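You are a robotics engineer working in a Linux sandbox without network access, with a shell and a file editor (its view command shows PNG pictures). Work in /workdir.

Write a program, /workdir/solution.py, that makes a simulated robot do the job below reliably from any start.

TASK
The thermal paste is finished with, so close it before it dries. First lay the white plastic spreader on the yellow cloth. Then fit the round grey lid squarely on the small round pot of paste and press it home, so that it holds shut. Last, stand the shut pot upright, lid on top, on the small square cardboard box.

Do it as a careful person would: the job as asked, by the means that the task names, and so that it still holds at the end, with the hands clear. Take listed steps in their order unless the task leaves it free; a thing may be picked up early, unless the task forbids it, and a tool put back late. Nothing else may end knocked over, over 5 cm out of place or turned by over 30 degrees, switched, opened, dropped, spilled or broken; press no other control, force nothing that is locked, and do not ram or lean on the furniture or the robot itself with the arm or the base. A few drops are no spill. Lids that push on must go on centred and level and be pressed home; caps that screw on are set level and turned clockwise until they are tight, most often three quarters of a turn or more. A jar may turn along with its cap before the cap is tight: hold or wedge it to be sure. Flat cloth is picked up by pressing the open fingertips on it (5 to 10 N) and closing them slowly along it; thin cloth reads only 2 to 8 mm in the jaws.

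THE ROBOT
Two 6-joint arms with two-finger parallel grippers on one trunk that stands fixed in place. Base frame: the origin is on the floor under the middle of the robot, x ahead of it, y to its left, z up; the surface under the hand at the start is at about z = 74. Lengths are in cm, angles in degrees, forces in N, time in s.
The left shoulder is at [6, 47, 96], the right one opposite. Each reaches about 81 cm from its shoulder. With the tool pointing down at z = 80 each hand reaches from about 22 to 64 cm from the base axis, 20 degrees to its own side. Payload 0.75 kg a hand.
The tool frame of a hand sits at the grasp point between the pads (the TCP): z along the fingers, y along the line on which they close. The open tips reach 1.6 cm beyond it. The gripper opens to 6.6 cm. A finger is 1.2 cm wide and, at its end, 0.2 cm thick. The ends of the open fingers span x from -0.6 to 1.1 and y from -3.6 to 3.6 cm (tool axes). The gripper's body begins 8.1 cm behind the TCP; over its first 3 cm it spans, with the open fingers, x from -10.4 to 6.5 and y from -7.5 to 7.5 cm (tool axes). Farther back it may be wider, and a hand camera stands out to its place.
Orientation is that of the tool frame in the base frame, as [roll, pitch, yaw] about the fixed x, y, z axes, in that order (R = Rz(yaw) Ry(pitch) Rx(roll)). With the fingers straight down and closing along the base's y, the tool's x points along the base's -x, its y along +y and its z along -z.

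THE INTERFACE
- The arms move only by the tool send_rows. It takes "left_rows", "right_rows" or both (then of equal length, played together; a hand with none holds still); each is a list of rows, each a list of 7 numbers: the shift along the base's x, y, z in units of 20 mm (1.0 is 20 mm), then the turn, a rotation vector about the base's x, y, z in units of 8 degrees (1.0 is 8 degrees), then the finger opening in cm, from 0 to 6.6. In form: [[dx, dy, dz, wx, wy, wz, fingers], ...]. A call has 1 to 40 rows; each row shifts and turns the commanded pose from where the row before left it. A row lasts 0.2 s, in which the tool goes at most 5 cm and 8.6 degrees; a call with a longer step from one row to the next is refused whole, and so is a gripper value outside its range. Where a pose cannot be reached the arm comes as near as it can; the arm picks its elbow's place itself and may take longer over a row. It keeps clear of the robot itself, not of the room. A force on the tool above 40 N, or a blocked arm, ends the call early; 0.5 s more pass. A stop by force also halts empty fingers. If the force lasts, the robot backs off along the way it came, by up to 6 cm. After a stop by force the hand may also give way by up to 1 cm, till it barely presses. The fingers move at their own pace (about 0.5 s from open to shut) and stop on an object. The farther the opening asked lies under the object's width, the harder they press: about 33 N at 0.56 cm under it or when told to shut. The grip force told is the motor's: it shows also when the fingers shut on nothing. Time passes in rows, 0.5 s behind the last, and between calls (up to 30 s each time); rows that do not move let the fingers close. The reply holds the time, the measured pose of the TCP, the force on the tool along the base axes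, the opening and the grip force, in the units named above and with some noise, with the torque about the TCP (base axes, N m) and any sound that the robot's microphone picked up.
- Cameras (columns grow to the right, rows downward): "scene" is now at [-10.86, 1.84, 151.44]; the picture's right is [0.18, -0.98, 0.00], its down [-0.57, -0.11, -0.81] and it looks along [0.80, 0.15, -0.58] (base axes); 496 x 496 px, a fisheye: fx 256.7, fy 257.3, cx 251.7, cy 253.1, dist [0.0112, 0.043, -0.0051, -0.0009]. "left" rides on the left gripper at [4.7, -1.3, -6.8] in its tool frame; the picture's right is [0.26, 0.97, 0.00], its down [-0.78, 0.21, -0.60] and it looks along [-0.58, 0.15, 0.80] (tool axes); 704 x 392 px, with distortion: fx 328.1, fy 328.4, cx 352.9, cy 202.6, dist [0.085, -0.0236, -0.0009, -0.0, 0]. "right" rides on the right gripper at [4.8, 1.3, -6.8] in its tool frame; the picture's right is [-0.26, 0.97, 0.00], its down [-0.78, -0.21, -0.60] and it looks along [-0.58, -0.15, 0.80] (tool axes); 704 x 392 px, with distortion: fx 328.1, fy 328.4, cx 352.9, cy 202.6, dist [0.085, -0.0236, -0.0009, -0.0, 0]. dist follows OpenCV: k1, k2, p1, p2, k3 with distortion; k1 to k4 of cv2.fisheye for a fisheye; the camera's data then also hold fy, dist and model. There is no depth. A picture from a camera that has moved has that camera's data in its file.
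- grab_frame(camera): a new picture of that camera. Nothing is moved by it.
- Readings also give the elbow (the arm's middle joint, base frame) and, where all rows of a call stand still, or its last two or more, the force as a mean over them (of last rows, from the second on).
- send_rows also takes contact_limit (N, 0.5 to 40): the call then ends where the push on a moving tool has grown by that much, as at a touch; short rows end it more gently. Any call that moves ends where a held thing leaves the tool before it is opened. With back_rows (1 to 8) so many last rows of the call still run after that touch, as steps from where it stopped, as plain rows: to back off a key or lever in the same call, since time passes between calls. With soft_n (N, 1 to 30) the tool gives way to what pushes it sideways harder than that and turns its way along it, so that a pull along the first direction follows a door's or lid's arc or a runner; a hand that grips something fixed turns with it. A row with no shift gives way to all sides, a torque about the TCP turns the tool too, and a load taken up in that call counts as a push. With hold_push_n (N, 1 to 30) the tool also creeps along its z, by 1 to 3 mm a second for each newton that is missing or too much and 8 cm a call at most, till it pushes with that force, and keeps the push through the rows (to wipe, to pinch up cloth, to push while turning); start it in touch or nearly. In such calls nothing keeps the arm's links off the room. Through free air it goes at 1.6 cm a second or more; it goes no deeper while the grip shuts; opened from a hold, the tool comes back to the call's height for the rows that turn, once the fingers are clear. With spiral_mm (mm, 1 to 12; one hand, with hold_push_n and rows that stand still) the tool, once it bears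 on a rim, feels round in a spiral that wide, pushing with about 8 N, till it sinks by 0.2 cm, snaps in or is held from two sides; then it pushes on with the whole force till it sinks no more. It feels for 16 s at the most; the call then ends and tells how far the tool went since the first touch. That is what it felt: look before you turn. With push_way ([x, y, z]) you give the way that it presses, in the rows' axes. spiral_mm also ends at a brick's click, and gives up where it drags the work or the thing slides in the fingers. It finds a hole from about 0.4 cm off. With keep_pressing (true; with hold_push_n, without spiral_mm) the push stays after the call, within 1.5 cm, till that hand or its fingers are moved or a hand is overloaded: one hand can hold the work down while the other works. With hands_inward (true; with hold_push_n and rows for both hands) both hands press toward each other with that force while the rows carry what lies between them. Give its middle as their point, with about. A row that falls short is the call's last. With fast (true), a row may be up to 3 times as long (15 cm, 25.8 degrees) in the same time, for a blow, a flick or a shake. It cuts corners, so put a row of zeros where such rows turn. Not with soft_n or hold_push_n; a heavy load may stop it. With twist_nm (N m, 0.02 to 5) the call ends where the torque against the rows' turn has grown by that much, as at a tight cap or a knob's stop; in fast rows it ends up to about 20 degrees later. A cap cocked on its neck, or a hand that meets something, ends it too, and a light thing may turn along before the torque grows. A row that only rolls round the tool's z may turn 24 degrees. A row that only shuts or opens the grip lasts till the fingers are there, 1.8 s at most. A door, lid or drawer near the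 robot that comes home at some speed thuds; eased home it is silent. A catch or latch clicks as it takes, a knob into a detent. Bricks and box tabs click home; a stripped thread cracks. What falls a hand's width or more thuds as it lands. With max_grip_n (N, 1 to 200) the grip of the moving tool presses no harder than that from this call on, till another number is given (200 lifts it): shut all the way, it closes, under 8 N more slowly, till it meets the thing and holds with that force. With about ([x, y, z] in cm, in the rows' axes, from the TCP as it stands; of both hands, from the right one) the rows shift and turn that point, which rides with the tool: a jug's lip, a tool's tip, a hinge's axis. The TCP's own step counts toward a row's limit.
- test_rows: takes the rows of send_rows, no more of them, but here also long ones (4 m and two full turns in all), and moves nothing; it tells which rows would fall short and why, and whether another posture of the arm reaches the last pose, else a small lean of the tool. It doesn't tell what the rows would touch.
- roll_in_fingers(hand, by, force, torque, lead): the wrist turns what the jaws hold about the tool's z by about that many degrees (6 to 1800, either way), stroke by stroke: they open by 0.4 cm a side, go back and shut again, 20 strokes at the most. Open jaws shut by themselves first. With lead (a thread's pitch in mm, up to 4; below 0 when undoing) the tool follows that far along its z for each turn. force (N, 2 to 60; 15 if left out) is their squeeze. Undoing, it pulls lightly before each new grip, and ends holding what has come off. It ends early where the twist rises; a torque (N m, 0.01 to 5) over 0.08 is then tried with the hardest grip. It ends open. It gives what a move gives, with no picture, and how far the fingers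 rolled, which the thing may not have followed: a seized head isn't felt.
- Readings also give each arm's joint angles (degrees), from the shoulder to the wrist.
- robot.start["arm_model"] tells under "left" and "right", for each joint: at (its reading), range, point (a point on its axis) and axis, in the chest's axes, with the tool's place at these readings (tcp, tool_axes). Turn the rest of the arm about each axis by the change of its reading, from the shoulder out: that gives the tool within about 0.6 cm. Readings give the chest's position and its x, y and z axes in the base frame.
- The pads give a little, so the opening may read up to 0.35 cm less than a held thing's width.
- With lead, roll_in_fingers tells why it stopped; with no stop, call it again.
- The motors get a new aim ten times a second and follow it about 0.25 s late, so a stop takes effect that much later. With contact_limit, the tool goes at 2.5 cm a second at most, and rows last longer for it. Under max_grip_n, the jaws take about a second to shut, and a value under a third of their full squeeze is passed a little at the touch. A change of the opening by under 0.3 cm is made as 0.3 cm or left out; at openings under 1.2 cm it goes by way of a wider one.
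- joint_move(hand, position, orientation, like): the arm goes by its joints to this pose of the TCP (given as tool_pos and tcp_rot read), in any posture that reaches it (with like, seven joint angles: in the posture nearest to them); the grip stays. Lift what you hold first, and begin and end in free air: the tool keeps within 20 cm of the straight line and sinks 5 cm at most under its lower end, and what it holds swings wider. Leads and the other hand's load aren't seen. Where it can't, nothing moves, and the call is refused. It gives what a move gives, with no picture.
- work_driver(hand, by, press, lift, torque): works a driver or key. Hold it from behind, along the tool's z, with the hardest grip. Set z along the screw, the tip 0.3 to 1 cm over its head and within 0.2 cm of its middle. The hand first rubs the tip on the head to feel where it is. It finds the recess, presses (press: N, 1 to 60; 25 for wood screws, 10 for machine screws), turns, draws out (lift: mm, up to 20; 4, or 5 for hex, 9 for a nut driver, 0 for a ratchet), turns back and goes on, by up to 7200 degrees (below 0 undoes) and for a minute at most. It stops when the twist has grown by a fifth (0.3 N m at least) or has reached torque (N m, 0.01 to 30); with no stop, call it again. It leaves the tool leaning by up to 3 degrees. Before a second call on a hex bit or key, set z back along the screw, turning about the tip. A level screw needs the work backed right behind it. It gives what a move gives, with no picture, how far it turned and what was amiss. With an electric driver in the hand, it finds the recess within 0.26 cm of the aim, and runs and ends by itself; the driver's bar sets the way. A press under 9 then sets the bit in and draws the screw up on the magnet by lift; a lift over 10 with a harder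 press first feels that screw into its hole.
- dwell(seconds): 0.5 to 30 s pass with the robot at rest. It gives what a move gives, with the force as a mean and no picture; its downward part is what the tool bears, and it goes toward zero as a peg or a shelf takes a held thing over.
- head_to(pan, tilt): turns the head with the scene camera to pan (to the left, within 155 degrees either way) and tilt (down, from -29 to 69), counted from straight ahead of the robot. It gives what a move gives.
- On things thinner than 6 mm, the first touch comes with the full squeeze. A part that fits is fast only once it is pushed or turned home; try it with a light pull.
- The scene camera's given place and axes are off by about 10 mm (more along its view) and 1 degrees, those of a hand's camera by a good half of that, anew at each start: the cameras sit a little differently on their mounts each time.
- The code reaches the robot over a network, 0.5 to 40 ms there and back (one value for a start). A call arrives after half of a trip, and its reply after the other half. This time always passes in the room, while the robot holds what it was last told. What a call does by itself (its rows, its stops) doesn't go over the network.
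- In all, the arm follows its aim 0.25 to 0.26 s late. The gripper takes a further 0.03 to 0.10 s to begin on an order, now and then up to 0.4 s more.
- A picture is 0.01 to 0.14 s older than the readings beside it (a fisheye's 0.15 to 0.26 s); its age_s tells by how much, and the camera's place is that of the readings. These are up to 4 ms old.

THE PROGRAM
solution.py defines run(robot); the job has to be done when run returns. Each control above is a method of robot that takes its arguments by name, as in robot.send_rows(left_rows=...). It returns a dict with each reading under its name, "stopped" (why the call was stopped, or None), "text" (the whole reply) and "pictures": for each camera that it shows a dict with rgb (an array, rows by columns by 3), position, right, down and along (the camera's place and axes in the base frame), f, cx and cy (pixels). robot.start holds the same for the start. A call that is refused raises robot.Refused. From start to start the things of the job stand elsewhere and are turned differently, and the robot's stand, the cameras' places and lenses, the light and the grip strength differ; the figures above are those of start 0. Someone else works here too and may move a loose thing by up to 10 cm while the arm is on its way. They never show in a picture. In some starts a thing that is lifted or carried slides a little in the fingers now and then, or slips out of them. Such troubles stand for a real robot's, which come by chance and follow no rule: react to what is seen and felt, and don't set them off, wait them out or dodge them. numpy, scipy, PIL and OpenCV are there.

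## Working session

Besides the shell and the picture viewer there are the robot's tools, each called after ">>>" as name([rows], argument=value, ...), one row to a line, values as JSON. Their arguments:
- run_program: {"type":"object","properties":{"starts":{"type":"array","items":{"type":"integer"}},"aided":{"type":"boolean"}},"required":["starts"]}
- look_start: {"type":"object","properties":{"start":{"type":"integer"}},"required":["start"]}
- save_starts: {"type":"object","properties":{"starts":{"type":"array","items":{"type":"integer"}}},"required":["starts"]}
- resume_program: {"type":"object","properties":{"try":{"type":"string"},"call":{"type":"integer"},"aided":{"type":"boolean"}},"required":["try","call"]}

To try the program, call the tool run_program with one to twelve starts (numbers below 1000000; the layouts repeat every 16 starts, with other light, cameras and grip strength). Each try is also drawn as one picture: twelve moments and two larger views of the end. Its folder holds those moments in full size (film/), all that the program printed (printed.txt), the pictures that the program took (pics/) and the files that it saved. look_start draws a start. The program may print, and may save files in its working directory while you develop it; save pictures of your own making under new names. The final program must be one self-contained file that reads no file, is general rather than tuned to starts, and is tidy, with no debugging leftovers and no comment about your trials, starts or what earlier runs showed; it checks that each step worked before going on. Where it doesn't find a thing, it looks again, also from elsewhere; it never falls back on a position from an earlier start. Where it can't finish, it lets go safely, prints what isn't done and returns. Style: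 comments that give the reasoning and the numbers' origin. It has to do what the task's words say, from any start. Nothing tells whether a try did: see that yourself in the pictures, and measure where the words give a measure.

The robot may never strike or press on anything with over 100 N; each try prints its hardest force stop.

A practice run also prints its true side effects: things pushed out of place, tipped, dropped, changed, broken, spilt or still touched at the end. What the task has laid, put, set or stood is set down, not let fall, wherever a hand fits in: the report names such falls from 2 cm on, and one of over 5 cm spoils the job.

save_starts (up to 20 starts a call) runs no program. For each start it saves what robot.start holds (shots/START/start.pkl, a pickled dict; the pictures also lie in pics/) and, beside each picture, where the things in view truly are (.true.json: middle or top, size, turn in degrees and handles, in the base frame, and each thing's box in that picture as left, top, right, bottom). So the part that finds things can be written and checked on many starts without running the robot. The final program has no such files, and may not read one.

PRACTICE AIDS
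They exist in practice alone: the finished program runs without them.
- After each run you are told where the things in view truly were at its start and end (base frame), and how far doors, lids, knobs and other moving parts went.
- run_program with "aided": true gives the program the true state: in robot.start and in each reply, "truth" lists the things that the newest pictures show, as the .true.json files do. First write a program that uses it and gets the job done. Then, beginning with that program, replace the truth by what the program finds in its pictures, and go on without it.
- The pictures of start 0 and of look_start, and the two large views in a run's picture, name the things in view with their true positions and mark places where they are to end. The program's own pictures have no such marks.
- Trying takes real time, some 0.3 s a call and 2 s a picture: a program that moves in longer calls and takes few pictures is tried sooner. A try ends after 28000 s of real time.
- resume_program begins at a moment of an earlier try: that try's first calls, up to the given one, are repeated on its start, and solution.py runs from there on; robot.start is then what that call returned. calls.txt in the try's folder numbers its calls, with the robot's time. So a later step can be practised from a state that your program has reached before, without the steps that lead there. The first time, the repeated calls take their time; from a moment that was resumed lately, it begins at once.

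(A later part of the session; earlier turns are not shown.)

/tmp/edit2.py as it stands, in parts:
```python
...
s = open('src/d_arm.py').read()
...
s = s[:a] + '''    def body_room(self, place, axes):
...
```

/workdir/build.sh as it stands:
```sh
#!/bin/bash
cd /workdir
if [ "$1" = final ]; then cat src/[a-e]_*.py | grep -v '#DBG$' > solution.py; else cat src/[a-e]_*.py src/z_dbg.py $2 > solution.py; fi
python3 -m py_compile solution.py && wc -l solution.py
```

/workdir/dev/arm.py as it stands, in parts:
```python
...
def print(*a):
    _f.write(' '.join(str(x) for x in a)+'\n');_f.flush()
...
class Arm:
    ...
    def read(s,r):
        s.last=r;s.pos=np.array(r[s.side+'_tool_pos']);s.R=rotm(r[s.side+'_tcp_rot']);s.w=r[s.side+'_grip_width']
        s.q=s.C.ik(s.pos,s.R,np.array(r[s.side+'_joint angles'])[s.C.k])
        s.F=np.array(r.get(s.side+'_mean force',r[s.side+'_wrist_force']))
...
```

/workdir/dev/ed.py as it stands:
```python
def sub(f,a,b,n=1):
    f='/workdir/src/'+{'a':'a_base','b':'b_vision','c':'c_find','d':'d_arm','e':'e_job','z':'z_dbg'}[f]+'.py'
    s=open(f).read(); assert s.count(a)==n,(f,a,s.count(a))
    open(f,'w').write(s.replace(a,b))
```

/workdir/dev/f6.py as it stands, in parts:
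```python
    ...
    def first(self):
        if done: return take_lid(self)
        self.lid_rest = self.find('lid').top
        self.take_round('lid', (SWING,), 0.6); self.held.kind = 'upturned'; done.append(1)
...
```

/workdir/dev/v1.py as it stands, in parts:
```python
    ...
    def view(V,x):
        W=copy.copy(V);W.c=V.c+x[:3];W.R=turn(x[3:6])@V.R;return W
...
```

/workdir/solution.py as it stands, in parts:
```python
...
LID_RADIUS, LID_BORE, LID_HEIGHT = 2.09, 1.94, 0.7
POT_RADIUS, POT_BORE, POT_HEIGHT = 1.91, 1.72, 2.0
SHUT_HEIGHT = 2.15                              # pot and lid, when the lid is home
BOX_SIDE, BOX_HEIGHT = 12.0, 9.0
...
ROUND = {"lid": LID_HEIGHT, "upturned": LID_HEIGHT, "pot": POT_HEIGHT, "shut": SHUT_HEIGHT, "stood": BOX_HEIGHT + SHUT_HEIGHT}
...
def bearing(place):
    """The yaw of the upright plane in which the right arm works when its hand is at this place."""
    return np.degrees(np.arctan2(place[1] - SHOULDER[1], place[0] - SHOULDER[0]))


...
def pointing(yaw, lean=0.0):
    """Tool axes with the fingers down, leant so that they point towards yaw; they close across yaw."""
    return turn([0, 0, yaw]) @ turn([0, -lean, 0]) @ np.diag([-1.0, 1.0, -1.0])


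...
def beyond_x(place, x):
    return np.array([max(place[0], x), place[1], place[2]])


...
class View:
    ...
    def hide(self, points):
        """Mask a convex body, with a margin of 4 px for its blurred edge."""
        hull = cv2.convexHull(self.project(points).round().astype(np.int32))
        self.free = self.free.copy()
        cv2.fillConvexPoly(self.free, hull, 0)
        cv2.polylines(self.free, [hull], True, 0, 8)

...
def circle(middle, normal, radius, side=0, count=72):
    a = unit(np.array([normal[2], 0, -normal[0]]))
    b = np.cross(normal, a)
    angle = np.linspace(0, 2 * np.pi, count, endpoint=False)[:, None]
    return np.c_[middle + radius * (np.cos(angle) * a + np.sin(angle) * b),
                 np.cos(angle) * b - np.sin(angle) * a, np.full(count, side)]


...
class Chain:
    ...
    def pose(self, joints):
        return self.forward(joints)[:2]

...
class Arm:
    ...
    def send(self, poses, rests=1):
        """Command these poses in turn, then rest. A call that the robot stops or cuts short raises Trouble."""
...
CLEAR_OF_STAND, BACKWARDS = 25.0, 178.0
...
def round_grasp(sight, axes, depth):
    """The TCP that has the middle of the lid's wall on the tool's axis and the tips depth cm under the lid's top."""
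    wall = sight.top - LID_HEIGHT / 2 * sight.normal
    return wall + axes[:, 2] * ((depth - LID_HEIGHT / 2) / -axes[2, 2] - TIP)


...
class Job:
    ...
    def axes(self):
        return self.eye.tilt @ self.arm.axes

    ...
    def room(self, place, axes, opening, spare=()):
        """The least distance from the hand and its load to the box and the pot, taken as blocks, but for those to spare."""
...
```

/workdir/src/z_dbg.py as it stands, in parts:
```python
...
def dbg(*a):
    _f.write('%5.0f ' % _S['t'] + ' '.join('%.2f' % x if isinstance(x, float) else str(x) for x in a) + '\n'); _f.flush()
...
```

```bash
cd /workdir && cut -c1-230 runs/041_start129/dbg.txt | head -90
```

```text
    0 == prepare
    6   pic 0
   13   pic 1
   13   saw cloth [35.75 10.   74.  ] yaw 84 slant 0.0 s 0.98 tilt [0. 0. 0.] Tcloth[35.5, 8.7, 74.1]
   13 choose [33.65  6.08 79.03] [  8.17 -13.48  62.07] () room 1.50
   22 calib [-0.06  0.06  0.83 -0.16 -0.44 -0.73] 0.99
   28   pic 2
   28   saw box [ 64.49 -22.2   83.72] yaw 74 slant 0.0 s 0.89 tilt [0. 0. 0.] Tbox[64.1, -23.0, 78.5]0
   28 == take_spreader
   33   pic 3
   33   saw spreader [35.23 -1.67 74.28] yaw 12 slant 0.0 s 0.93 tilt [0. 0. 0.] Tspreader[35.1, -2.5, 74.2]0
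   33 around 0.00 Tcloth[35.5, 8.7, 74.1]
   33 choose [34.64 -1.8  75.58] [  1.57 -14.95  11.92] ((0, 15, -0.6),) room 1.50
   37   pic 4
   37   saw spreader [35.12 -2.26 74.4 ] yaw 12 slant 0.0 s 0.97 tilt [0. 0. 0.] Tspreader[35.1, -2.5, 74.2]0
   38   pic 5
   38   saw spreader [35.25 -2.33 74.37] yaw 12 slant 0.0 s 0.98 tilt [0. 0. 0.] Tspreader[35.1, -2.5, 74.2]0
   42    feel [-0.08 -0.15  0.41] z 76.08 5.50
   43    feel [-0.07 -0.13  0.32] z 75.99 5.80
   44    feel [-0.07 -0.13  0.03] z 75.70 6.30
   45    feel [-0.06 -0.09  0.02] z 75.69 8.30
   46    feel [-0.05 -0.04  0.05] z 75.72 11.00
   49  gripped spreader 0.66 [34.77 -2.23 76.02] Tspreader[35.0, -2.3, 74.3]0
   50 SLID paste spreader [ 0.25 -0.12  1.72] [ 0.93 -0.7   4.43] [35.5, -2.3, 74.2] 0 w 0.00
   50 STOP stopped in row 4 (right hand): the held thing left the tool; the commanded pose is now the measured one
   50 SHORT [] [35.05 -1.75 78.72] [35.49 -0.85 81.06]
   50 TROUBLE the arm was stopped
   57 == take_spreader
   60   pic 6
   60   saw spreader [35.53 -1.53 74.48] yaw 29 slant 0.0 s 0.99 tilt [0. 0. 0.] Tspreader[35.5, -2.3, 74.2]0
   60 around 0.03 Tcloth[35.5, 8.7, 74.1]
   60 choose [35.01 -1.83 75.78] [  3.81 -14.67  28.96] ((0, 15, -0.6),) room 1.50
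   63   pic 7
   63   saw spreader [35.48 -1.93 74.72] yaw 29 slant 0.0 s 0.99 tilt [0. 0. 0.] Tspreader[35.5, -2.3, 74.2]0
   64   pic 8
   64   saw spreader [35.57 -2.02 74.59] yaw 29 slant 0.0 s 0.97 tilt [0. 0. 0.] Tspreader[35.5, -2.3, 74.2]0
   69    feel [-0.08 -0.    0.35] z 76.24 5.00
   70    feel [-0.08  0.03  0.12] z 76.01 5.50
   71    feel [-0.08 -0.   -0.02] z 75.87 5.00
   72    feel [-0.1   0.02 -0.13] z 75.76 8.10
   73    feel [-0.09  0.04 -0.13] z 75.76 8.80
   74    feel [-0.07  0.11 -0.15] z 75.74 11.90
   77  gripped spreader 0.66 [35.23 -1.74 76.15] Tspreader[35.4, -1.8, 74.3]0
   78 == lay_spreader
   78 choose [34.7   7.98 75.8 ] [  8.17 -13.48  62.07] () room 1.50
   81   pic 9
   81 below 1.00 25
   83 SLID paste spreader [ 0.38 -0.14  1.81] [ 0.72 -0.15  2.32] [34.8, 8.0, 74.4] 0 w 0.00
   83 STOP stopped in row 5 (right hand): the held thing left the tool; the commanded pose is now the measured one
   83 SHORT [] [34.7   8.14 76.83] [34.53  7.94 75.93]
   83 TROUBLE the arm was stopped
   90 == take_spreader
   92   pic 10
   92   saw spreader [34.93  8.97 74.47] yaw 64 slant 0.0 s 0.96 tilt [0. 0. 0.] Tspreader[34.8, 8.0, 74.4]0
   92 around 1.00 Tcloth[35.5, 8.7, 74.1]
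   92 choose [34.67  8.43 75.77] [ 11.19 -17.86  63.44] ((0, 20, -0.6),) room 1.50
   95   pic 11
   95   saw spreader [35.1   8.75 74.72] yaw 64 slant 0.0 s 0.90 tilt [0. 0. 0.] Tspreader[34.8, 8.0, 74.4]0
   97   pic 12
   97   saw spreader [35.04  8.6  74.57] yaw 64 slant 0.0 s 0.56 tilt [0. 0. 0.] Tspreader[34.8, 8.0, 74.4]0
  101    feel [-0.07 -0.19  0.22] z 76.09 5.20
  102    feel [-0.13 -0.13  0.1 ] z 75.97 6.80
  103    feel [-0.11 -0.08  0.1 ] z 75.97 7.50
  104    feel [-0.06  0.    0.09] z 75.96 7.80
  107    inch [ 0.05 -0.07 -0.3 ] -> [ 0.05 -0.04 -0.03]
  108    inch [ 0.05 -0.04 -0.3 ] -> [0.09 0.08 0.14]
  109    inch [ 0.09  0.08 -0.09] -> [ 0.   -0.06  0.04]
  111  gripped spreader 0.66 [34.79  8.13 76.27] Tspreader[34.9, 8.1, 74.3]0
  115    feel [-0.09  0.    1.  ] z 78.78 -6.20
  116    feel [-0.08  0.08  1.  ] z 78.78 -5.80
  117    feel [-0.06  0.13  1.04] z 78.82 -5.00
  118    feel [-0.06  0.15  1.05] z 78.83 -3.10
  119    feel [0.   0.24 1.1 ] z 78.88 -3.20
  120    feel [-0.02  0.24  1.03] z 78.81 -2.50
  121    feel [-0.02  0.24  1.01] z 78.79 -0.70
  122    feel [0.01 0.24 0.92] z 78.70 -0.80
  125 MOVED paste spreader [34.9, 8.5, 76.8] [34.8, 8.6, 74.4] 0 tcp [34.71  8.38 78.59]
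  126 == take_spreader
  128   pic 13
  128   saw spreader [34.91  9.64 74.56] yaw 63 slant 0.0 s 0.99 tilt [0. 0. 0.] Tspreader[34.8, 8.6, 74.4]0
  128 around 1.00 Tcloth[35.5, 8.8, 74.1]
  128 == tend_pot
  132   pic 14
  132   foot 0.96 26
  132   saw pot [ 38.49 -13.25  75.87] yaw 0 slant 0.0 s 0.95 tilt [-1.73  0.97  0.  ] Tpot[38.5, -13.6, 74.9]0
  134   pic 15
  134   foot 1.00 25
  134   saw pot [ 38.73 -13.3   76.01] yaw 0 slant 0.0 s 0.92 tilt [-1.79  0.59 -0.01] Tpot[38.5, -13.6, 74.9]0
  136   pic 16
  136   saw lid [ 41.01 -23.9   74.73] yaw 0 slant 0.0 s 0.97 tilt [-2.39  1.8   0.01] Tlid[41.0, -24.0, 74.3]0
```

```bash
cd /workdir && cat > dev/feelstat.py <<'EOF'
import glob,re,sys
import numpy as np
out=[]
for f in sorted(glob.glob('runs/0[2-9]*/dbg.txt')):
    seq=[]
    L=open(f).read().splitlines()
    for i,l in enumerate(L):
        m=re.search(r'feel \[(.*?)\] z ([\d.]+) (-?[\d.]+)',l)
        if m: seq.append((float(m.group(2)),float(m.group(3))))
        elif seq and not re.search('SLID|MOVED|HEARD',l):
            out.append((f,seq,l)); seq=[]
print(len(out))
for f,seq,l in out:
    z=np.array([s[0] for s in seq]); F=np.array([s[1] for s in seq])
    if F[-1]<=4.0 and len(seq)>3: print(f[5:-8],len(seq),z[-8:],F[-8:],l[:70])
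EOF
python3 dev/feelstat.py | cut -c1-260
```

```text
435
021_start50 4 [85.63 85.29 85.25 85.2 ] [4.3 4.7 3.5 1.4]   172 on box Tpot[63.6, -28.5, 84.1]0 Tlid[63.6, -28.5, 85.0]0
030_start0 4 [76.74 76.71 76.68 76.62] [-6.6 -6.1 -3.  -0.9]    46 towing [ 26.97 -17.93  76.62] [ 26.87 -17.82  76.43] Tspreader[2
030_start14 4 [77.48 77.47 77.44 77.42] [-6.7 -4.1 -3.1 -2.1]    46 towing [ 27.95 -14.1   77.52] [ 28.16 -14.13  76.74] Tspreader[2
030_start15 4 [77.78 77.73 77.7  77.69] [-5.7 -4.1 -3.5 -0.4]    48 towing [ 33.31 -19.43  78.  ] [ 33.44 -19.6   77.01] Tspreader[2
030_start4 6 [76.63 76.51 76.48 76.46 76.42 76.4 ] [-7.7 -7.  -3.7 -1.7 -0.7  1.7]    49 towing [ 30.22 -15.62  76.41] [ 30.14 -15.71  76.1 ] Tspreader[2
038_start5 5 [76.05 76.01 75.98 75.94 75.93] [-6.3 -5.3 -2.5 -2.5 -0.7]    50  gripped lid 0.00 [ 41.93 -28.16  76.1 ] Tlid[40.2, -29.1, 74.3]
038_start9 4 [75.84 75.83 75.79 75.77] [-5.8 -4.3 -3.7 -1.6]    42 AGAIN [-0.46 -0.26  0.17]
040_start5 7 [75.91 75.9  75.87 75.84 75.81 75.76 75.73] [-6.1 -4.1 -3.2 -1.4  0.7  1.1  4. ]   237  gripped upturned 4.10 [ 41.78 -28.98  75.76] Tupturned[41.5, -2
041_start129 8 [78.78 78.78 78.82 78.83 78.88 78.81 78.79 78.7 ] [-6.2 -5.8 -5.  -3.1 -3.2 -2.5 -0.7 -0.8]   126 == take_spreader
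```

```bash
cd /workdir && python3 - <<'EOF'
import sys; sys.path.insert(0,'dev')
from ed import sub
sub('d',"heights = [np.inf] * 7 + [self.place[2]]","heights = [np.inf] * 13 + [self.place[2]]")
sub('d',"(4, 3), (8, -np.inf))","(4, 3), (14, -np.inf))")
EOF
cat src/a_base.py src/b_vision.py
```

```text
"""Put the spreader on the cloth, shut the pot of paste and stand it on the box.

Lengths are in cm, angles in degrees, forces in N; places are in the base frame unless said otherwise.

The right arm does all the work. Its soft joints stick and jump by a millimetre or two and its readings
are some millimetres off, so every thing is measured against the fingertips in the hand camera's picture
just before it is touched, heights are found by touch, and the lid is centred by its own skirt.
"""
import copy
from contextlib import suppress
from dataclasses import dataclass

import cv2
import numpy as np
from scipy.optimize import least_squares
from scipy.spatial.transform import Rotation

UP = np.array([0.0, 0.0, 1.0])
TABLE = 74.0                                    # height of the desk, from the task
SHOULDER = np.array([6.0, -47.0, 96.0])         # the right one, from the task
TIP = 1.6                                       # the fingertips reach this far beyond the TCP
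WORK_AREA = np.array([[12.0, -55.0], [84.0, 28.0]])     # the part of the desk about the right arm's reach

# Measured sizes of the things. The radii are the mean ones of their faceted outlines.
LID_RADIUS, LID_BORE, LID_HEIGHT = 2.09, 1.94, 0.7
POT_RADIUS, POT_BORE, POT_HEIGHT = 1.91, 1.72, 2.0
SHUT_HEIGHT = 2.15                              # pot and lid, when the lid is home
BOX_SIDE, BOX_HEIGHT = 12.0, 9.0
CLOTH_SIDE = 15.5
# The round things, and how high their tops stand over the desk. "upturned" is the lid on its back, "shut" is the
# pot with the lid on it, and "stood" is that on the box.
ROUND = {"lid": LID_HEIGHT, "upturned": LID_HEIGHT, "pot": POT_HEIGHT, "shut": SHUT_HEIGHT, "stood": BOX_HEIGHT + SHUT_HEIGHT}
SPREADER_SHAPE = np.array([[-4.1, -0.4], [1.9, -0.4], [1.9, -0.8], [4.1, -0.8],
                           [4.1, 0.8], [1.9, 0.8], [1.9, 0.4], [-4.1, 0.4]])


class Trouble(Exception):
    """A step did not go as planned; it is worth trying again from a fresh look."""


def turn(vector):
    return Rotation.from_rotvec(vector, degrees=True).as_matrix()


def turn_vector(rotation):
    return Rotation.from_matrix(rotation).as_rotvec(degrees=True)


def turn_onto(a, b):
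    """The shortest rotation that takes direction a to direction b."""
    return Rotation.align_vectors([b], [a])[0].as_matrix()


def unit(v):
    return v / np.linalg.norm(v, axis=-1, keepdims=True)


def slant(normal):
    return np.degrees(np.arccos(np.clip(normal[2], -1, 1)))


def heading(yaw):
    return turn([0, 0, yaw])[:, 0]


def bearing(place):
    """The yaw of the upright plane in which the right arm works when its hand is at this place."""
    return np.degrees(np.arctan2(place[1] - SHOULDER[1], place[0] - SHOULDER[0]))


def yaw_of(axes):
    """The yaw across which a tool with these axes closes."""
    return np.degrees(np.arctan2(-axes[0, 1], axes[1, 1]))


def spin_of(place, axes):
    """How far the wrist's last joint is rolled from the middle of its range in this pose."""
    return (yaw_of(axes) - bearing(place) + 180) % 360 - 180


def pointing(yaw, lean=0.0):
    """Tool axes with the fingers down, leant so that they point towards yaw; they close across yaw."""
    return turn([0, 0, yaw]) @ turn([0, -lean, 0]) @ np.diag([-1.0, 1.0, -1.0])


def at_height(place, z):
    return np.array([place[0], place[1], z])


def beyond_x(place, x):
    return np.array([max(place[0], x), place[1], place[2]])


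# ---------------------------------------------------------------------------------------------- seeing

class View:
    """A picture with its camera, and a mask of the pixels that nothing known hides."""

    def __init__(self, picture):
        # The level at which a camera saturates changes with its exposure; here it is brought to 255.
        self.rgb = picture["rgb"].astype(np.float32)
        self.rgb = np.minimum(self.rgb * float(255 / max(np.percentile(self.rgb, 99.7), 180)), 255)
        # The square root evens out the strength of edges in shade and in light.
        self.tone = cv2.GaussianBlur(np.sqrt(self.rgb / 255), (0, 0), 0.8)
        self.place = np.array(picture["position"], float)
        axes = np.array([picture["right"], picture["down"], picture["along"]]).T
        self.axes = Rotation.from_matrix(axes).as_matrix()
        self.focal = np.array([picture["f"], picture.get("fy", picture["f"])])
        self.middle = np.array([picture["cx"], picture["cy"]])
        self.dist = np.array(picture["dist"], float)
        self.fisheye = picture["model"] == "fisheye"
        self.free = np.pad(np.ones(np.subtract(self.rgb.shape[:2], 6), np.uint8), 3)

    def carried(self, shift, rotation):
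        """The same picture with its camera turned about the origin and then shifted."""
        view = copy.copy(self)
        view.place, view.axes = shift + rotation @ self.place, rotation @ self.axes
        return view

    def project(self, points):
        local = (points - self.place) @ self.axes
        xy = local[..., :2] / np.maximum(local[..., 2:], 0.05)
        r2, k = (xy ** 2).sum(-1, keepdims=True), self.dist
        if self.fisheye:
            r = np.sqrt(r2) + 1e-9
            a = np.arctan(r)
            xy = xy * a * (1 + k[0] * a ** 2 + k[1] * a ** 4 + k[2] * a ** 6 + k[3] * a ** 8) / r
        else:
            r2 = np.minimum(r2, 2.0)            # beyond the picture's corners the polynomial folds back
            p = k[[3, 2]]
            xy = xy * (1 + k[0] * r2 + k[1] * r2 ** 2 + k[4] * r2 ** 3 + 2 * (xy @ p)[..., None]) + p * r2
        return np.clip(xy * self.focal + self.middle, -5000, 5000)

    def hide(self, points):
        """Mask a convex body, with a margin of 4 px for its blurred edge."""
        hull = cv2.convexHull(self.project(points).round().astype(np.int32))
        self.free = self.free.copy()
        cv2.fillConvexPoly(self.free, hull, 0)
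        cv2.polylines(self.free, [hull], True, 0, 8)

    def shows(self, pixels):
        return sample(self.free, pixels, cv2.INTER_NEAREST) > 0

    def plan(self, z, scale):
        """The pixels of a grid over the work area at height z, scale points to the cm."""
        (x0, y0), (x1, y1) = WORK_AREA
        x, y = np.mgrid[x0:x1:1 / scale, y0:y1:1 / scale]
        return self.project(np.stack([x, y, np.full_like(x, z)], -1))

    def colours(self, points):
        pixels = self.project(points)
        return sample(self.rgb, pixels)[self.shows(pixels)]


def sample(image, pixels, how=cv2.INTER_LINEAR):
    grid = pixels.astype(np.float32).reshape(len(pixels), -1, 2)
    return cv2.remap(image, grid, None, how).reshape(pixels.shape[:-1] + image.shape[2:])


@dataclass
class Sight:
    """Where a thing was seen: the middle of its top, that face's normal, and how sure the fit is."""
    top: np.ndarray
    normal: np.ndarray
    yaw: float = 0.0
    support: float = 0.0                        # the share of the outline in view that lies on edges
    shown: int = 0                              # how many of the outline's points are in view


# An outline is an array of rows [point, tangent, side]. It runs anticlockwise as the camera sees it;
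# side is 1 where the inside is the brighter, -1 where the outside is, and 0 where either may be.

def polyline(corners, spacing, side):
    rows = []
    for a, b in zip(corners, corners[1:]):
        count = max(1, round(np.linalg.norm(b - a) / spacing))
        along = (np.arange(count)[:, None] + 0.5) / count
        rows.append(np.c_[a + (b - a) * along, np.tile(unit(b - a), (count, 1)), np.full(count, side)])
    return np.vstack(rows)


def polygon(shape, spacing):
    corners = np.c_[shape, np.zeros(len(shape))]
    return polyline(np.vstack([corners, corners[:1]]), spacing, 1)


def placed(outline, top, yaw):
    rotation = turn([0, 0, yaw])
    return np.c_[top + outline[:, :3] @ rotation.T, outline[:, 3:6] @ rotation.T, outline[:, 6]]


def circle(middle, normal, radius, side=0, count=72):
    a = unit(np.array([normal[2], 0, -normal[0]]))
    b = np.cross(normal, a)
    angle = np.linspace(0, 2 * np.pi, count, endpoint=False)[:, None]
    return np.c_[middle + radius * (np.cos(angle) * a + np.sin(angle) * b),
                 np.cos(angle) * b - np.sin(angle) * a, np.full(count, side)]


def square(side):
    return np.array([[-1, -1], [1, -1], [1, 1], [-1, 1]]) * side / 2


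def trace(view, outline):
    """An outline's pixels, and the picture's direction out of it at each."""
    pixels = view.project(outline[:, :3])
    tangent = unit(view.project(outline[:, :3] + 0.01 * outline[:, 3:6]) - pixels + 1e-9)
    return pixels, np.c_[-tangent[:, 1], tangent[:, 0]]


def edge_strength(fall, side):
    return np.where(side == 0, np.linalg.norm(fall, axis=-1) / np.sqrt(3), side * fall.mean(-1))


def find_edges(view, outline, reach):
    """For each outline point, the best edge within reach pixels across the outline."""
    pixels, outward = trace(view, outline)
    steps = np.arange(-reach - 1, reach + 1.01, 0.25)
    probes = pixels[:, None] + steps[:, None] * outward[:, None]
    tones = sample(view.tone, probes, cv2.INTER_CUBIC)
    fall = tones[:, :-6] - tones[:, 6:]         # over 1.5 px, from inside to outside
    steps, probes, strength = steps[3:-3], probes[:, 3:-3], edge_strength(fall, outline[:, 6:])
    peak = (strength >= np.roll(strength, 1, 1)) & (strength >= np.roll(strength, -1, 1)) & view.shows(probes)
    peak[:, [0, -1]] = False
    # A strong edge counts for little more than a fair one, so that the nearer of two wins.
    merit = peak * np.tanh(strength / 0.04) * np.exp(-0.5 * (steps / reach) ** 2)
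    rows, best = np.arange(len(outline)), merit.argmax(1)
    found = peak[rows, best] & (strength[rows, best] > 0.008)       # above the cameras' grain
    return probes[rows, best], outward, found, view.shows(pixels)


def fit_outline(sketch, guess, spread, reaches):
    """Move a model onto the picture's edges, searching ever closer.

    sketch(x) gives pairs (view, outline) for the parameters x, which are expected within spread of guess.
    Returns x and, for all outline points, which of them lie on an edge and which are in view.
    """
    x = guess = np.array(guess, float)
    for reach in reaches:
        edges = [find_edges(view, outline, reach) for view, outline in sketch(x)]
        where, outward, found, shown = (np.concatenate(part) for part in zip(*edges))
        noise = max(0.35, reach / 6)

        def misses(x):
            pixels = np.vstack([view.project(outline[:, :3]) for view, outline in sketch(x)])
            return ((pixels - where) * outward).sum(1)

        def cost(x):
            miss = misses(x)[found & shown] / noise
            # Cauchy's loss, so that points on shadows and print pull but little.
            return np.r_[np.sign(miss) * np.sqrt(np.log1p(miss ** 2)), (x - guess) / spread]

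        x = least_squares(cost, x, x_scale=spread, method="lm", xtol=1e-4, ftol=1e-4, max_nfev=80).x
    return x, found & shown & (abs(misses(x)) < 0.9), shown


def share(on_edge, shown):
    return on_edge.sum() / max(shown.sum(), 8)


def match_shape(view, outline, z, scale, yaws, count):
    """The likeliest places and yaws of a flat outline at height z, by the run of the edges in plan."""
    pixels = view.plan(z, scale)
    tone = cv2.GaussianBlur(sample(view.tone, pixels), (0, 0), 1.2)
    gx, gy = cv2.Sobel(tone, -1, 0, 1) / 8, cv2.Sobel(tone, -1, 1, 0) / 8
    # With doubled angles an edge counts the same whichever of its sides is the brighter.
    doubled = ((gx + 1j * gy) ** 2).mean(2)
    doubled *= cv2.erode(view.shows(pixels).astype(np.uint8), np.ones((5, 5))) / (abs(doubled) + 0.01 ** 2)
    field = [np.ascontiguousarray(part, np.float32) for part in (doubled.real, doubled.imag)]
    half = int(np.linalg.norm(outline[:, :2], axis=1).max() * scale) + 2
    scores = []
    for yaw in yaws:
        spin = np.exp(1j * np.radians(yaw))
        spot = (outline[:, 0] + 1j * outline[:, 1]) * spin * scale + half * (1 + 1j)
        kernel = np.zeros((2 * half + 1,) * 2, complex)
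        np.add.at(kernel, (spot.real.round().astype(int), spot.imag.round().astype(int)),
                  -((outline[:, 3] + 1j * outline[:, 4]) * spin) ** 2 / len(outline))
        scores.append(sum(cv2.filter2D(f, -1, k.astype(np.float32), borderType=cv2.BORDER_CONSTANT)
                          for f, k in zip(field, (kernel.real, kernel.imag))))
    score, which = np.max(scores, 0), np.argmax(scores, 0)
    sights = []
    for _ in range(count):
        i, j = np.unravel_index(score.argmax(), score.shape)
        sights.append(Sight(at_height(WORK_AREA[0] + np.array([i, j]) / scale, z), UP, yaws[which[i, j]], score[i, j]))
        cv2.circle(score, (int(j), int(i)), half // 2, -1.0, -1)
    return [sight for sight in sights if sight.support > 0.12]


def facing(view, ring):
    """Which points of a ring lie on the side of its cylinder that the camera sees."""
    middle = ring[:, :3].mean(0)
    return (unit(ring[:, :3] - middle) * unit(view.place - ring[:, :3])).sum(1) > 0.08


def round_rings(view, kind, guess):
    """A function that draws the rings that show, about as at guess, of the lid or of the open pot."""
    radius, height = (POT_RADIUS, POT_HEIGHT) if kind == "pot" else (LID_RADIUS, LID_HEIGHT)
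    bores = {"pot": [POT_BORE], "upturned": [LID_BORE]}.get(kind, [])
    near = facing(view, circle(guess.top - height * guess.normal, guess.normal, radius))

    def draw(top, normal):
        # The white pot is brighter than all about it; the glossy grey lid and the desk change with the light.
        side = int(kind == "pot")
        rings = [circle(top, normal, radius, side), circle(top - height * normal, normal, radius, side)[near]]
        return np.vstack(rings + [circle(top, normal, bore, -1) for bore in bores])
    return draw


def fit_round(view, kind, guess, spread):
    """Fit a round thing; spread holds the doubt about x, y, z and the tilt. A circle of known size gives all."""
    draw = round_rings(view, kind, guess)

    def normal(x):
        return turn([x[3], x[4], 0]) @ guess.normal

    x, on_edge, shown = fit_outline(lambda x: [(view, draw(x[:3], normal(x)))], [*guess.top, 0, 0],
                                    np.array([*spread, spread[3]]), (2.5, 2, 1.5, 1.5))
    return Sight(x[:3], normal(x), 0.0, share(on_edge, shown), shown.sum())


def seek_round(view, kind, guess, spread=(1.0, 1.0, 0.7, 4.0), normals=()):
    """Like fit_round, from a rougher guess. The rings lie so close together that a fit could catch on the wrong
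    one, so first all shifts within 0.8 cm are tried in the picture, all these normals, and all sizes unless z is known."""
    height_known = spread[2] < 0.3
    middle = view.project(guess.top)
    per_cm = (view.project(guess.top + 0.1 * view.axes.T[:2]) - middle) / 0.1
    span = np.arange(0, 0.8 * per_cm[0, 0], 1.5)
    shifts = np.stack(np.meshgrid(*[np.r_[-span[:0:-1], span]] * 2), -1).reshape(-1, 1, 2)
    sizes = (1.0,) if height_known else np.arange(0.91, 1.1, 0.03)
    trials = []
    for normal in [guess.normal, *normals]:
        outline = round_rings(view, kind, Sight(guess.top, normal))(guess.top, normal)[::2]
        pixels, outward = trace(view, outline)
        scores = []
        for size in sizes:
            spots = middle + size * (pixels - middle) + shifts
            fall = sample(view.tone, spots - 1.2 * outward) - sample(view.tone, spots + 1.2 * outward)
            scores.append((np.tanh(edge_strength(fall, outline[:, 6]) / 0.03) * view.shows(spots)).sum(1))
        size, shift = np.unravel_index(np.argmax(scores), np.shape(scores))
        ray = guess.top + view.axes[:, :2] @ np.linalg.solve(per_cm.T, shifts[shift, 0]) - view.place
        length = (guess.top[2] - view.place[2]) / ray[2] if height_known else 1 / sizes[size]
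        trials.append(Sight(view.place + length * ray, normal, 0.0, np.max(scores)))
    best = sorted(trials, key=lambda trial: -trial.support)[:5]
    sight = max((fit_round(view, kind, trial, spread) for trial in best), key=lambda fit: fit.support)
    # Which part of the wall shows depends on the fit, so a second round settles it.
    return sight if height_known else fit_round(view, kind, sight, spread)


def fit_flat(view, outline, guess, reaches, spread=(1.0, 1.0, 0.4, 8.0)):
    """Fit a level outline; spread holds the doubt about x, y, z and the yaw."""
    x, on_edge, shown = fit_outline(lambda x: [(view, placed(outline, x[:3], x[3]))],
                                    [*guess.top, guess.yaw], np.array(spread), reaches)
    # Edges that all run one way leave open where the thing lies along them.
    lengthwise = abs(outline[on_edge, 3]) > 0.5
    pinned = min(lengthwise.sum(), (~lengthwise).sum()) >= 3
    return Sight(x[:3], UP, x[3], share(on_edge, shown) * pinned, shown.sum())
```

```bash
cd /workdir && cat src/c_find.py
```

```text
def likely_places(view, kind):
    """Places where the picture may show this thing, the likeliest first."""
    if kind == "cloth":
        return yellow_square(view)
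    if kind == "box":
        sights = match_shape(view, polygon(square(BOX_SIDE), 0.5), TABLE + BOX_HEIGHT, 2.5, range(0, 90, 6), 12)
        return [sight for sight in sights if is_box_top(view, sight)]
    if kind == "spreader":
        sights = match_shape(view, polygon(SPREADER_SHAPE, 0.25), TABLE + 0.3, 6, range(0, 360, 8), 30)
        # Glints on the things at the desk's back look like it, but lie beyond where the hand could take it.
        return [sight for sight in sights if np.linalg.norm(sight.top - SHOULDER) < 75 and is_white_stick(view, sight)]
    rim = circle(np.zeros(3), UP, POT_RADIUS if kind == "pot" else LID_RADIUS)
    sights = match_shape(view, rim, TABLE + ROUND[kind], 6, [0], 20)
    if not view.fisheye:
        return [sight for sight in sights if kind == "pot" or is_plain_grey(view, sight)]
    # From afar the two round things differ only in that the open pot is the brighter.
    pair = [sight for sight in sights[:2] if sight.support > 0.55]
    pair.sort(key=lambda sight: view.colours(circle(sight.top, UP, 1.2)[:, :3]).sum(), reverse=kind == "pot")
    return pair + sights[len(pair):]


def is_yellow(rgb):
    """Red and green alike and far above blue; cardboard has clearly less green than red."""
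    red, green, blue = np.moveaxis(rgb, -1, 0)
    # A camera that exposes for the dark desk saturates the cloth's red and green, and its blue then catches up.
    glaring = (np.minimum(red, green) > 215) & (blue <= np.minimum(red, green))
    return glaring | (blue < 0.68 * green) & (green > 0.78 * red) & (green < 1.12 * red) & (green > 45)


def yellow_square(view):
    """Where a square of the cloth's size covers the most yellow and the least else; hidden parts don't count."""
    scale = 2
    pixels = view.plan(TABLE, scale)
    shown = view.shows(pixels)
    votes = (np.where(is_yellow(sample(view.rgb, pixels)), 1, -2) * shown).astype(np.float32)
    grid = np.stack(np.mgrid[-24:25, -24:25], -1) / scale
    yaws = range(0, 90, 6)
    kernels = [(abs(grid @ turn([0, 0, yaw])[:2, :2]).max(-1) < CLOTH_SIDE / 2).astype(np.float32) for yaw in yaws]
    scores = np.array([cv2.filter2D(votes, -1, k / k.sum(), borderType=cv2.BORDER_CONSTANT) for k in kernels])
    if scores.max() < 0.15:
        return []
    # Of a cloth that is seen in part, many places fit equally well; their middle is the safest.
    best = np.argwhere(scores > scores.max() - 0.01)
    middle = WORK_AREA[0] + best[:, 1:].mean(0) / scale
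    return [Sight(at_height(middle, TABLE), UP, yaws[best[0, 0]], scores.max())]


def patch(sight, xs, ys):
    x, y = np.meshgrid(xs, ys)
    return sight.top + np.c_[x.ravel(), y.ravel(), 0 * x.ravel()] @ turn([0, 0, sight.yaw]).T


def is_box_top(view, sight):
    """The top is tan with a teal band; the mat is green all over, and the cloth and the disks have no teal."""
    red, green, blue = view.colours(patch(sight, *[np.linspace(-5.3, 5.3, 16)] * 2)).T
    if len(red) < 80:
        return False
    teal = (green > 1.12 * red) & (green > 60)
    # In full light the tan's red and green both saturate, and at last its blue does too.
    tan = (red > 1.08 * blue) & (red > 0.97 * green) & (red > 90) | (red > 240)
    return 0.06 < teal.mean() < 0.65 and tan.mean() > 0.25


def is_white_stick(view, sight):
    """It has more blue than what lies on either side, be that the yellow cloth or the dark desk."""
    pixels = view.project(patch(sight, np.linspace(-3.6, 3.6, 16), [0, 1.2, -1.2])).reshape(3, -1, 2)
    middle, left, right = sample(view.rgb, pixels)[..., 2]
    shown = view.shows(pixels).all(0)
    beside = np.maximum(left, right)
    # A fifth more, or, where the cloth glares, a good part of what is left up to saturation.
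    return share((middle - beside > np.minimum(0.2 * beside, 0.4 * (255 - beside))) & shown, shown) > 0.5


def cloth_share(view, points):
    colours = view.colours(points)
    return is_yellow(colours).sum() / max(len(colours), 1)


def cloth_beside(view, spreader, along):
    """The share of cloth in what lies on both sides of the spreader, so many cm from its middle towards the blade."""
    return cloth_share(view, patch(spreader, np.atleast_1d(along), [-1.6, -1.2, 1.2, 1.6]))


def sharpen(view, kind, guess):
    """Measure the thing that is about at guess in a hand camera's picture; None if it is not that thing."""
    if kind == "cloth":
        return guess
    if kind == "box":
        fits = [fit_flat(view, polygon(square(BOX_SIDE), 0.5), guess, (reach, 12, 6, 3)) for reach in (12, 32)]
        sight = max(fits, key=lambda fit: fit.support)
        return sight if sight.support > 0.45 and sight.shown > 33 and is_box_top(view, sight) else None
    if kind == "spreader":
        return white_spreader(view, guess)
    return open_pot(view, guess) if kind == "pot" else closed_top(view, kind, guess)


def white_spreader(view, guess):
    """Any bright line fits the handle; only the blade tells the spreader, and its one end from the other."""
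    turned = Sight(guess.top - 2.2 * heading(guess.yaw), UP, guess.yaw + 180)       # about the handle's middle
    blade_hidden = []
    for start in (guess, turned):
        # The thin blade lies 0.3 cm under the handle's top, and so does the outline where the handle's side shows.
        outline = polygon(SPREADER_SHAPE, 0.2)
        rows, of_blade = placed(outline, start.top, start.yaw), outline[:, 0] > 1.85
        outline[of_blade | (((view.place - rows[:, :3]) * np.cross(rows[:, 3:6], UP)).sum(1) > 0), 2] = -0.3
        fits = [fit_flat(view, outline, start, (reach, 12, 6, 3)) for reach in (12, 28)]
        sight = max(fits, key=lambda fit: fit.support)
        if sight.support > 0.55 and sight.shown > 44 and is_white_stick(view, sight):
            blade = fit_flat(view, outline[of_blade], sight, (4, 2), (0.2, 0.2, 0.3, 3.0))
            if blade.shown < 27:
                blade_hidden.append(sight)
            elif blade.support > 0.6:
                return sight
    return blade_hidden[0] if blade_hidden else None


def open_pot(view, guess, foot_may_hide=True):
    pot = seek_round(view, "pot", guess)
    fits = pot.support > 0.7 and pot.shown > 80 and abs(pot.top[2] - TABLE - POT_HEIGHT) < 1.2
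    # An upturned lid has two edges as well, and only its low wall tells it from the pot.
    return pot if fits and foot_shows(view, pot, POT_HEIGHT, foot_may_hide) else None


def closed_top(view, kind, guess):
    lid = seek_round(view, "lid", guess)
    if lid.support < 0.5:
        return None
    if kind in ("lid", "upturned"):
        # Only on its back does it show a second edge inside its rim; without that, 0.6 of this outline fits.
        hollow = seek_round(view, "upturned", lid)
        if (hollow.support > 0.8) != (kind == "upturned"):
            return None
    if kind == "upturned":
        lid = hollow
    elif lid.support < 0.85 or slant(lid.normal) > 4:
        # It may lean on the pot, which tilts it by up to 40 degrees.
        normals = [turn(tilt * heading(yaw)) @ UP for tilt in (10, 20, 30, 40) for yaw in range(0, 360, 600 // tilt)]
        other = seek_round(view, "lid", lid, (1.0, 1.0, 0.7, 8.0), [UP, *normals])
        # Where shade hides the edge between top and wall, many tilts fit about as well; level is then the likeliest.
        lid = max(lid, other, key=lambda fit: fit.support - 0.05 * (slant(fit.normal) > 4))
    # A lid on the pot is 1.5 cm higher than one by itself, and heights are seen to about 0.6 cm.
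    at_its_height = abs(lid.top[2] - TABLE - ROUND[kind]) < 0.9
    if not (lid.support > 0.7 and lid.shown > 55 and at_its_height and is_plain_grey(view, lid)):
        return None
    # The open pot with its grey paste fits a lid's outline too, as if it stood farther off.
    ray = lid.top - view.place
    behind = view.place + ray * (TABLE + POT_HEIGHT - view.place[2]) / ray[2]
    return None if open_pot(view, Sight(behind, UP), foot_may_hide=kind != "upturned") else lid


def is_plain_grey(view, sight):
    """The lid's top has no print and little colour; only soft shadows cross it."""
    pixels = view.project(circle(sight.top, sight.normal, 1.3, count=120)[:, :3])
    tones = sample(view.tone, pixels)[view.shows(pixels)]
    if len(tones) < 30:
        return False
    mean = tones.mean(0)
    return abs(np.diff(tones, axis=0)).mean() < 0.012 and np.ptp(mean) < 0.2 * mean.max()


def recognise(view, kind, near):
    """The thing in a hand camera's picture, as far from near as someone may have moved it and a guess may be off."""
    guesses = [guess for guess in likely_places(view, kind) if np.linalg.norm((guess.top - near)[:2]) < 15][:4]
    if kind in ROUND:
        guesses.append(Sight(at_height(near, TABLE + ROUND[kind]), UP))
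    for guess in guesses:
        sight = sharpen(view, kind, guess)
        if sight:
            return sight
    return None


# The finger's shape in tool axes, fitted to its silhouette: a tip 1.0 wide and 0.15 thick, from which
# the edges spread by these amounts for each cm up the finger.
FINGER_X = ((0.5, 0.165), (-0.5, -0.35))        # the side towards the camera, and the one away from it
FINGER_Y = ((0.0, 0.095), (0.15, 0.52))         # the inner face and the outer one


def finger_corners(opening, hand, back):
    """The corners near-inner, near-outer, far-inner, far-outer of one finger, back cm up from its tip."""
    return np.array([[x + dx * back, hand * (opening / 2 + y + dy * back), TIP - back]
                     for x, dx in FINGER_X for y, dy in FINGER_Y])


def finger_outline(opening):
    rows = []
    for hand in (-1, 1):
        tip, up = finger_corners(opening, hand, 0), finger_corners(opening, hand, 1.5)
        rows.append(polyline(np.array([up[1], tip[1], tip[0], tip[2], up[2]])[::hand], 0.12, -1))
    return np.vstack(rows)


def held_lid(view, guess):
    """The lid in the fingers. It may have slid along them, or pivoted about the line on which they close."""
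    spread = (0.3, 0.3, 0.3, 5.0)
    sight = fit_round(view, "lid", guess, spread)
    if sight.support < 0.8:
        normals = [view.tool @ turn([0, pitch, 0]) @ -UP for pitch in range(-30, 61, 6)]
        # Beyond the fingertips it would have dropped out.
        slides = np.arange(0, max(TIP - (guess.top - view.tcp) @ view.tool[:, 2], 0.1), 0.7)
        other = max((seek_round(view, "lid", Sight(guess.top + slide * view.tool[:, 2], guess.normal), spread, normals)
                     for slide in slides), key=lambda fit: fit.support)
        if other.support > sight.support + 0.1:
            return other
    return sight


def foot_shows(view, sight, depth, may_hide=False):
    """Whether the near edge of the pot's foot shows depth cm under this round top."""
    foot = circle(sight.top - depth * sight.normal, sight.normal, POT_RADIUS)
    pixels, outward = trace(view, foot)
    shown = view.shows(pixels - 3 * outward) & facing(view, foot)
    fall = sample(view.tone, pixels - 3 * outward) - sample(view.tone, pixels + 3 * outward)
    dbg('  foot', share((edge_strength(fall, 0) > 0.03) & shown, shown), shown.sum())  #DBG
    return share((edge_strength(fall, 0) > 0.03) & shown, shown) > 0.5 if shown.sum() > 8 else may_hide


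class HandCamera:
    """The right hand's camera, with what has been learnt about its mount and the tool's true tilt."""

    def __init__(self, robot, arm):
        self.robot, self.arm = robot, arm
        view = View(robot.start["pictures"]["right"]).carried(-arm.axes.T @ arm.place, arm.axes.T)
        self.told_place, self.told_axes = view.place, view.axes
        self.mount = np.zeros(6)                # shift and turn from the told mount to the true one
        self.tilt = np.eye(3)                   # from the tool's axes as read to its true ones

    def grab(self):
        """A new picture in tool axes, by the told mount, and the tool's pose as read with it."""
        view = View(self.robot.grab_frame(camera="right")["pictures"]["right"])
        axes = view.axes @ self.told_axes.T
        place = view.place - axes @ self.told_place
        view.place, view.axes = self.told_place, self.told_axes
        return view, place, axes

    @staticmethod
    def remounted(view, mount):
        rotation = turn(mount[3:])
        return view.carried(view.place + mount[:3] - rotation @ view.place, rotation)

    def calibrate(self, shots):
        """Fit the mount to the fingertips in pairs (picture, opening); False if they did not stand out."""
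        def sketch(mount):
            return [(self.remounted(view, mount), finger_outline(opening)) for view, opening in shots]

        # The task gives about 0.6 cm (more along the view) and 0.6 degrees for the mount's error. From over a
        # centimetre off, the fit may catch on the fingers' dark pads; it is then begun again from other shifts.
        best = 0.7
        for shift in sorted(np.mgrid[-1:2, -1:2, -1:2].reshape(3, -1).T, key=np.linalg.norm):
            guess, spread = np.r_[shift, 0, 0, 0], np.array([1, 1, 1, 0.6, 0.6, 0.6])
            mount, on_edge, shown = fit_outline(sketch, guess, spread, (50, 25, 12, 6, 3, 2))
            dbg('calib', mount, share(on_edge, shown))  #DBG
            if share(on_edge, shown) > best:
                self.mount, best = mount, share(on_edge, shown)
            if best > 0.85:
                break
        return best > 0.7

    def look(self):
        """A new picture in the base frame with the fingers masked; tcp and tool give the tool's pose in it."""
        view, place, axes = self.grab()
        view = self.remounted(view, self.mount)
        for hand in (-1, 1):
            view.hide(np.vstack([finger_corners(self.arm.opening, hand, back) for back in (0, 3, 5, 6.5)]))
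        view = view.carried(place, self.tilt @ axes)
        view.tcp, view.tool = place, self.tilt @ axes
        keep(view, self)  #DBG
        return view

    def level_by(self, view, sight):
        """A round top that lies flat shows how the tool truly tilts. Returns the sight put right by that."""
        if sight.support < 0.7 or slant(sight.normal) > 7:
            return sight
        correction = turn_onto(sight.normal, UP)
        self.tilt = correction @ self.tilt
        return Sight(view.tcp + correction @ (sight.top - view.tcp), UP, sight.yaw, sight.support, sight.shown)
```

```bash
cd /workdir && ./build.sh final && grep -n -i -E "dbg|truth|true\(|keep\(|see\(|pickle|open\(" solution.py; awk 'length>130' solution.py | wc -l; awk 'length>120' solution.py | wc -l; python3 -m pyflakes solution.py 2>&1 | head; python3 - <<'EOF'
import ast,re
src=open('/workdir/solution.py').read()
t=ast.parse(src)
names=[]
for n in ast.walk(t):
    if isinstance(n,(ast.FunctionDef,ast.ClassDef)): names.append(n.name)
for n in t.body:
    if isinstance(n,ast.Assign):
        for x in ast.walk(n.targets[0]):
            if isinstance(x,ast.Name): names.append(x.id)
for n in set(names):
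    if len(re.findall(r'\b'+n+r'\b',src))<2: print('unused',n)
attrs=set(re.findall(r'self\.(\w+)',src))
for a in attrs:
    if len(re.findall(r'\.'+a+r'\b',src))<2 and a not in names: print('attr once',a)
EOF
```

```text
1477 solution.py
3
13
python3.13: No module named pyflakes
```

```bash
cd /workdir && awk 'length>120 {print FILENAME":"FNR": "length": "$0}' src/[a-e]_*.py | grep -v '#DBG$'
```

```text
src/a_base.py:32: 126: ROUND = {"lid": LID_HEIGHT, "upturned": LID_HEIGHT, "pot": POT_HEIGHT, "shut": SHUT_HEIGHT, "stood": BOX_HEIGHT + SHUT_HEIGHT}
src/b_vision.py:230: 123:     one, so first all shifts within 0.8 cm are tried in the picture, all these normals, and all sizes unless z is known."""
src/d_arm.py:161: 121:         self.send([self.chain.pose(goal + np.where(step > 0, self.lead[1], np.where(step < 0, self.lead[-1], resting)))])
src/e_job.py:45: 122:     """What the fingers hold. Its top, normal and yaw count from the tool; origin tells where and as what it was taken."""
src/e_job.py:84: 124:         """The least distance from the hand and its load to the box and the pot, taken as blocks, but for those to spare."""
src/e_job.py:161: 126:             view.hide(np.vstack([circle(top - depth * normal, normal, LID_RADIUS)[:, :3] for depth in (0, ROUND[held.kind])]))
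src/e_job.py:200: 141:             ways = [pointing(BACKWARDS)] * int(place[0] < CLEAR_OF_STAND - 2) + [pointing(bearing(place), lean) for lean in range(0, 51, 10)]
src/e_job.py:269: 123:         """Set a thing taken from beside the stand down well clear of it, about where it first lay, since there is room."""
src/e_job.py:271: 121:         self.held.origin = (place + (beyond_x(self.first[kind], CLEAR_OF_STAND + 4) - sight.top) * [1, 1, 0], axes, kind)
src/e_job.py:329: 121:         # It balances 0.6 cm from its middle, towards the handle's end. Fingers that shut on the cloth would pinch it up.
src/e_job.py:393: 131:             poses = [(round_grasp(sight, axes, depth), axes, lean) for axes, lean in ways if abs(axes[:, 1] @ sight.normal) < 0.16]
src/e_job.py:605: 121:         # The pot stands wholly on the box up to 4 cm from its middle, and is so squat that it rights itself from a tilt.
src/e_job.py:650: 136:     lacks = [(job.laid, "the spreader is not on the cloth"), (job.snapped, "the pot is not shut"), (False, "the pot is not on the box")]
```

```bash
cd /workdir && python3 - <<'EOF'
import sys; sys.path.insert(0,'dev')
from ed import sub
sub('a','''ROUND = {"lid": LID_HEIGHT, "upturned": LID_HEIGHT, "pot": POT_HEIGHT, "shut": SHUT_HEIGHT, "stood": BOX_HEIGHT + SHUT_HEIGHT}''',
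'''ROUND = {"lid": LID_HEIGHT, "upturned": LID_HEIGHT, "pot": POT_HEIGHT, "shut": SHUT_HEIGHT,
         "stood": BOX_HEIGHT + SHUT_HEIGHT}''')
sub('b','''    """Like fit_round, from a rougher guess. The rings lie so close together that a fit could catch on the wrong
    one, so first all shifts within 0.8 cm are tried in the picture, all these normals, and all sizes unless z is known."""''',
'''    """Like fit_round, from a rougher guess.

    The rings lie so close together that a fit could catch on the wrong one. So first all shifts within 0.8 cm are
    tried in the picture, with all these normals, and with all sizes unless the height is known.
    """''')
sub('d','''        self.send([self.chain.pose(goal + np.where(step > 0, self.lead[1], np.where(step < 0, self.lead[-1], resting)))])''',
'''        lead = np.where(step > 0, self.lead[1], np.where(step < 0, self.lead[-1], resting))
        self.send([self.chain.pose(goal + lead)])''')
sub('e','''"""What the fingers hold. Its top, normal and yaw count from the tool; origin tells where and as what it was taken."""''',
'''"""What the fingers hold. Top, normal and yaw count from the tool; origin tells where and as what it was taken."""''')
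sub('e','''"""The least distance from the hand and its load to the box and the pot, taken as blocks, but for those to spare."""''',
'''"""The least distance from the hand and its load to the box and the pot, as blocks, but for those to spare."""''')
sub('e','''            view.hide(np.vstack([circle(top - depth * normal, normal, LID_RADIUS)[:, :3] for depth in (0, ROUND[held.kind])]))''',
'''            rings = [circle(top - depth * normal, normal, LID_RADIUS) for depth in (0, ROUND[held.kind])]
            view.hide(np.vstack(rings)[:, :3])''')
sub('e','''            ways = [pointing(BACKWARDS)] * int(place[0] < CLEAR_OF_STAND - 2) + [pointing(bearing(place), lean) for lean in range(0, 51, 10)]''',
'''            ways = [pointing(bearing(place), lean) for lean in range(0, 51, 10)]
            if place[0] < CLEAR_OF_STAND - 2:
                ways.insert(0, pointing(BACKWARDS))''')
sub('e','''"""Set a thing taken from beside the stand down well clear of it, about where it first lay, since there is room."""''',
'''"""Set a thing taken from beside the stand down well clear of it, about where it first lay: there is room."""''')
sub('e','''        self.held.origin = (place + (beyond_x(self.first[kind], CLEAR_OF_STAND + 4) - sight.top) * [1, 1, 0], axes, kind)''',
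'''        shift = (beyond_x(self.first[kind], CLEAR_OF_STAND + 4) - sight.top) * [1, 1, 0]
        self.held.origin = (place + shift, axes, kind)''')
sub('e','''# It balances 0.6 cm from its middle, towards the handle's end. Fingers that shut on the cloth would pinch it up.''',
'''# It balances 0.6 cm from its middle, towards the handle's end. Fingers that shut on cloth would pinch it up.''')
sub('e','''            poses = [(round_grasp(sight, axes, depth), axes, lean) for axes, lean in ways if abs(axes[:, 1] @ sight.normal) < 0.16]''',
'''            ways = [(axes, lean) for axes, lean in ways if abs(axes[:, 1] @ sight.normal) < 0.16]
            poses = [(round_grasp(sight, axes, depth), axes, lean) for axes, lean in ways]''')
sub('e','''# The pot stands wholly on the box up to 4 cm from its middle, and is so squat that it rights itself from a tilt.''',
'''# The pot stands wholly on the box up to 4 cm from its middle, and is squat enough to right itself from a tilt.''')
sub('e','''    lacks = [(job.laid, "the spreader is not on the cloth"), (job.snapped, "the pot is not shut"), (False, "the pot is not on the box")]
    print("Not done: " + "; ".join(lack for done, lack in lacks if not done) + ".")''',
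'''    steps = {"laying the spreader on the cloth": job.laid, "shutting the pot": job.snapped,
             "standing the pot on the box": job.stood}
    print("Not done: " + "; ".join(step for step, done in steps.items() if not done) + ".")''')
EOF
./build.sh final && awk 'length>120' solution.py | wc -l; tail -32 solution.py
```

```text
1488 solution.py
0
        self.let_go("stood")
        lid, box = self.find("stood"), self.known["box"]
        offset = (lid.top - box.top) @ turn([0, 0, box.yaw])
        if abs(offset[:2]).max() > BOX_SIDE / 2 - POT_RADIUS or slant(lid.normal) > 2 * CROOKED:
            raise Trouble("the pot does not stand squarely on the box")
        self.stood = True


def run(robot):
    job, troubles, tries = Job(robot), (Trouble, robot.Refused), {}
    while step := job.next_step():
        tries[step] = tries.get(step, 0) + 1
        # The pot is tended three times when all goes well, and each other step is taken once.
        if tries[step] > (16 if step == job.tend_pot else 6) or job.troubles > 6:
            break
        try:
            step()
            job.troubles = 0
        except troubles as trouble:
            job.troubles += 1
            print(f"Trying again, since {trouble}.")
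            with suppress(*troubles):
                job.recover()
    if job.stood:
        print("Done.")
        return
    with suppress(*troubles):
        if job.held:
            job.put_back()
    steps = {"laying the spreader on the cloth": job.laid, "shutting the pot": job.snapped,
             "standing the pot on the box": job.stood}
    print("Not done: " + "; ".join(step for step, done in steps.items() if not done) + ".")
```

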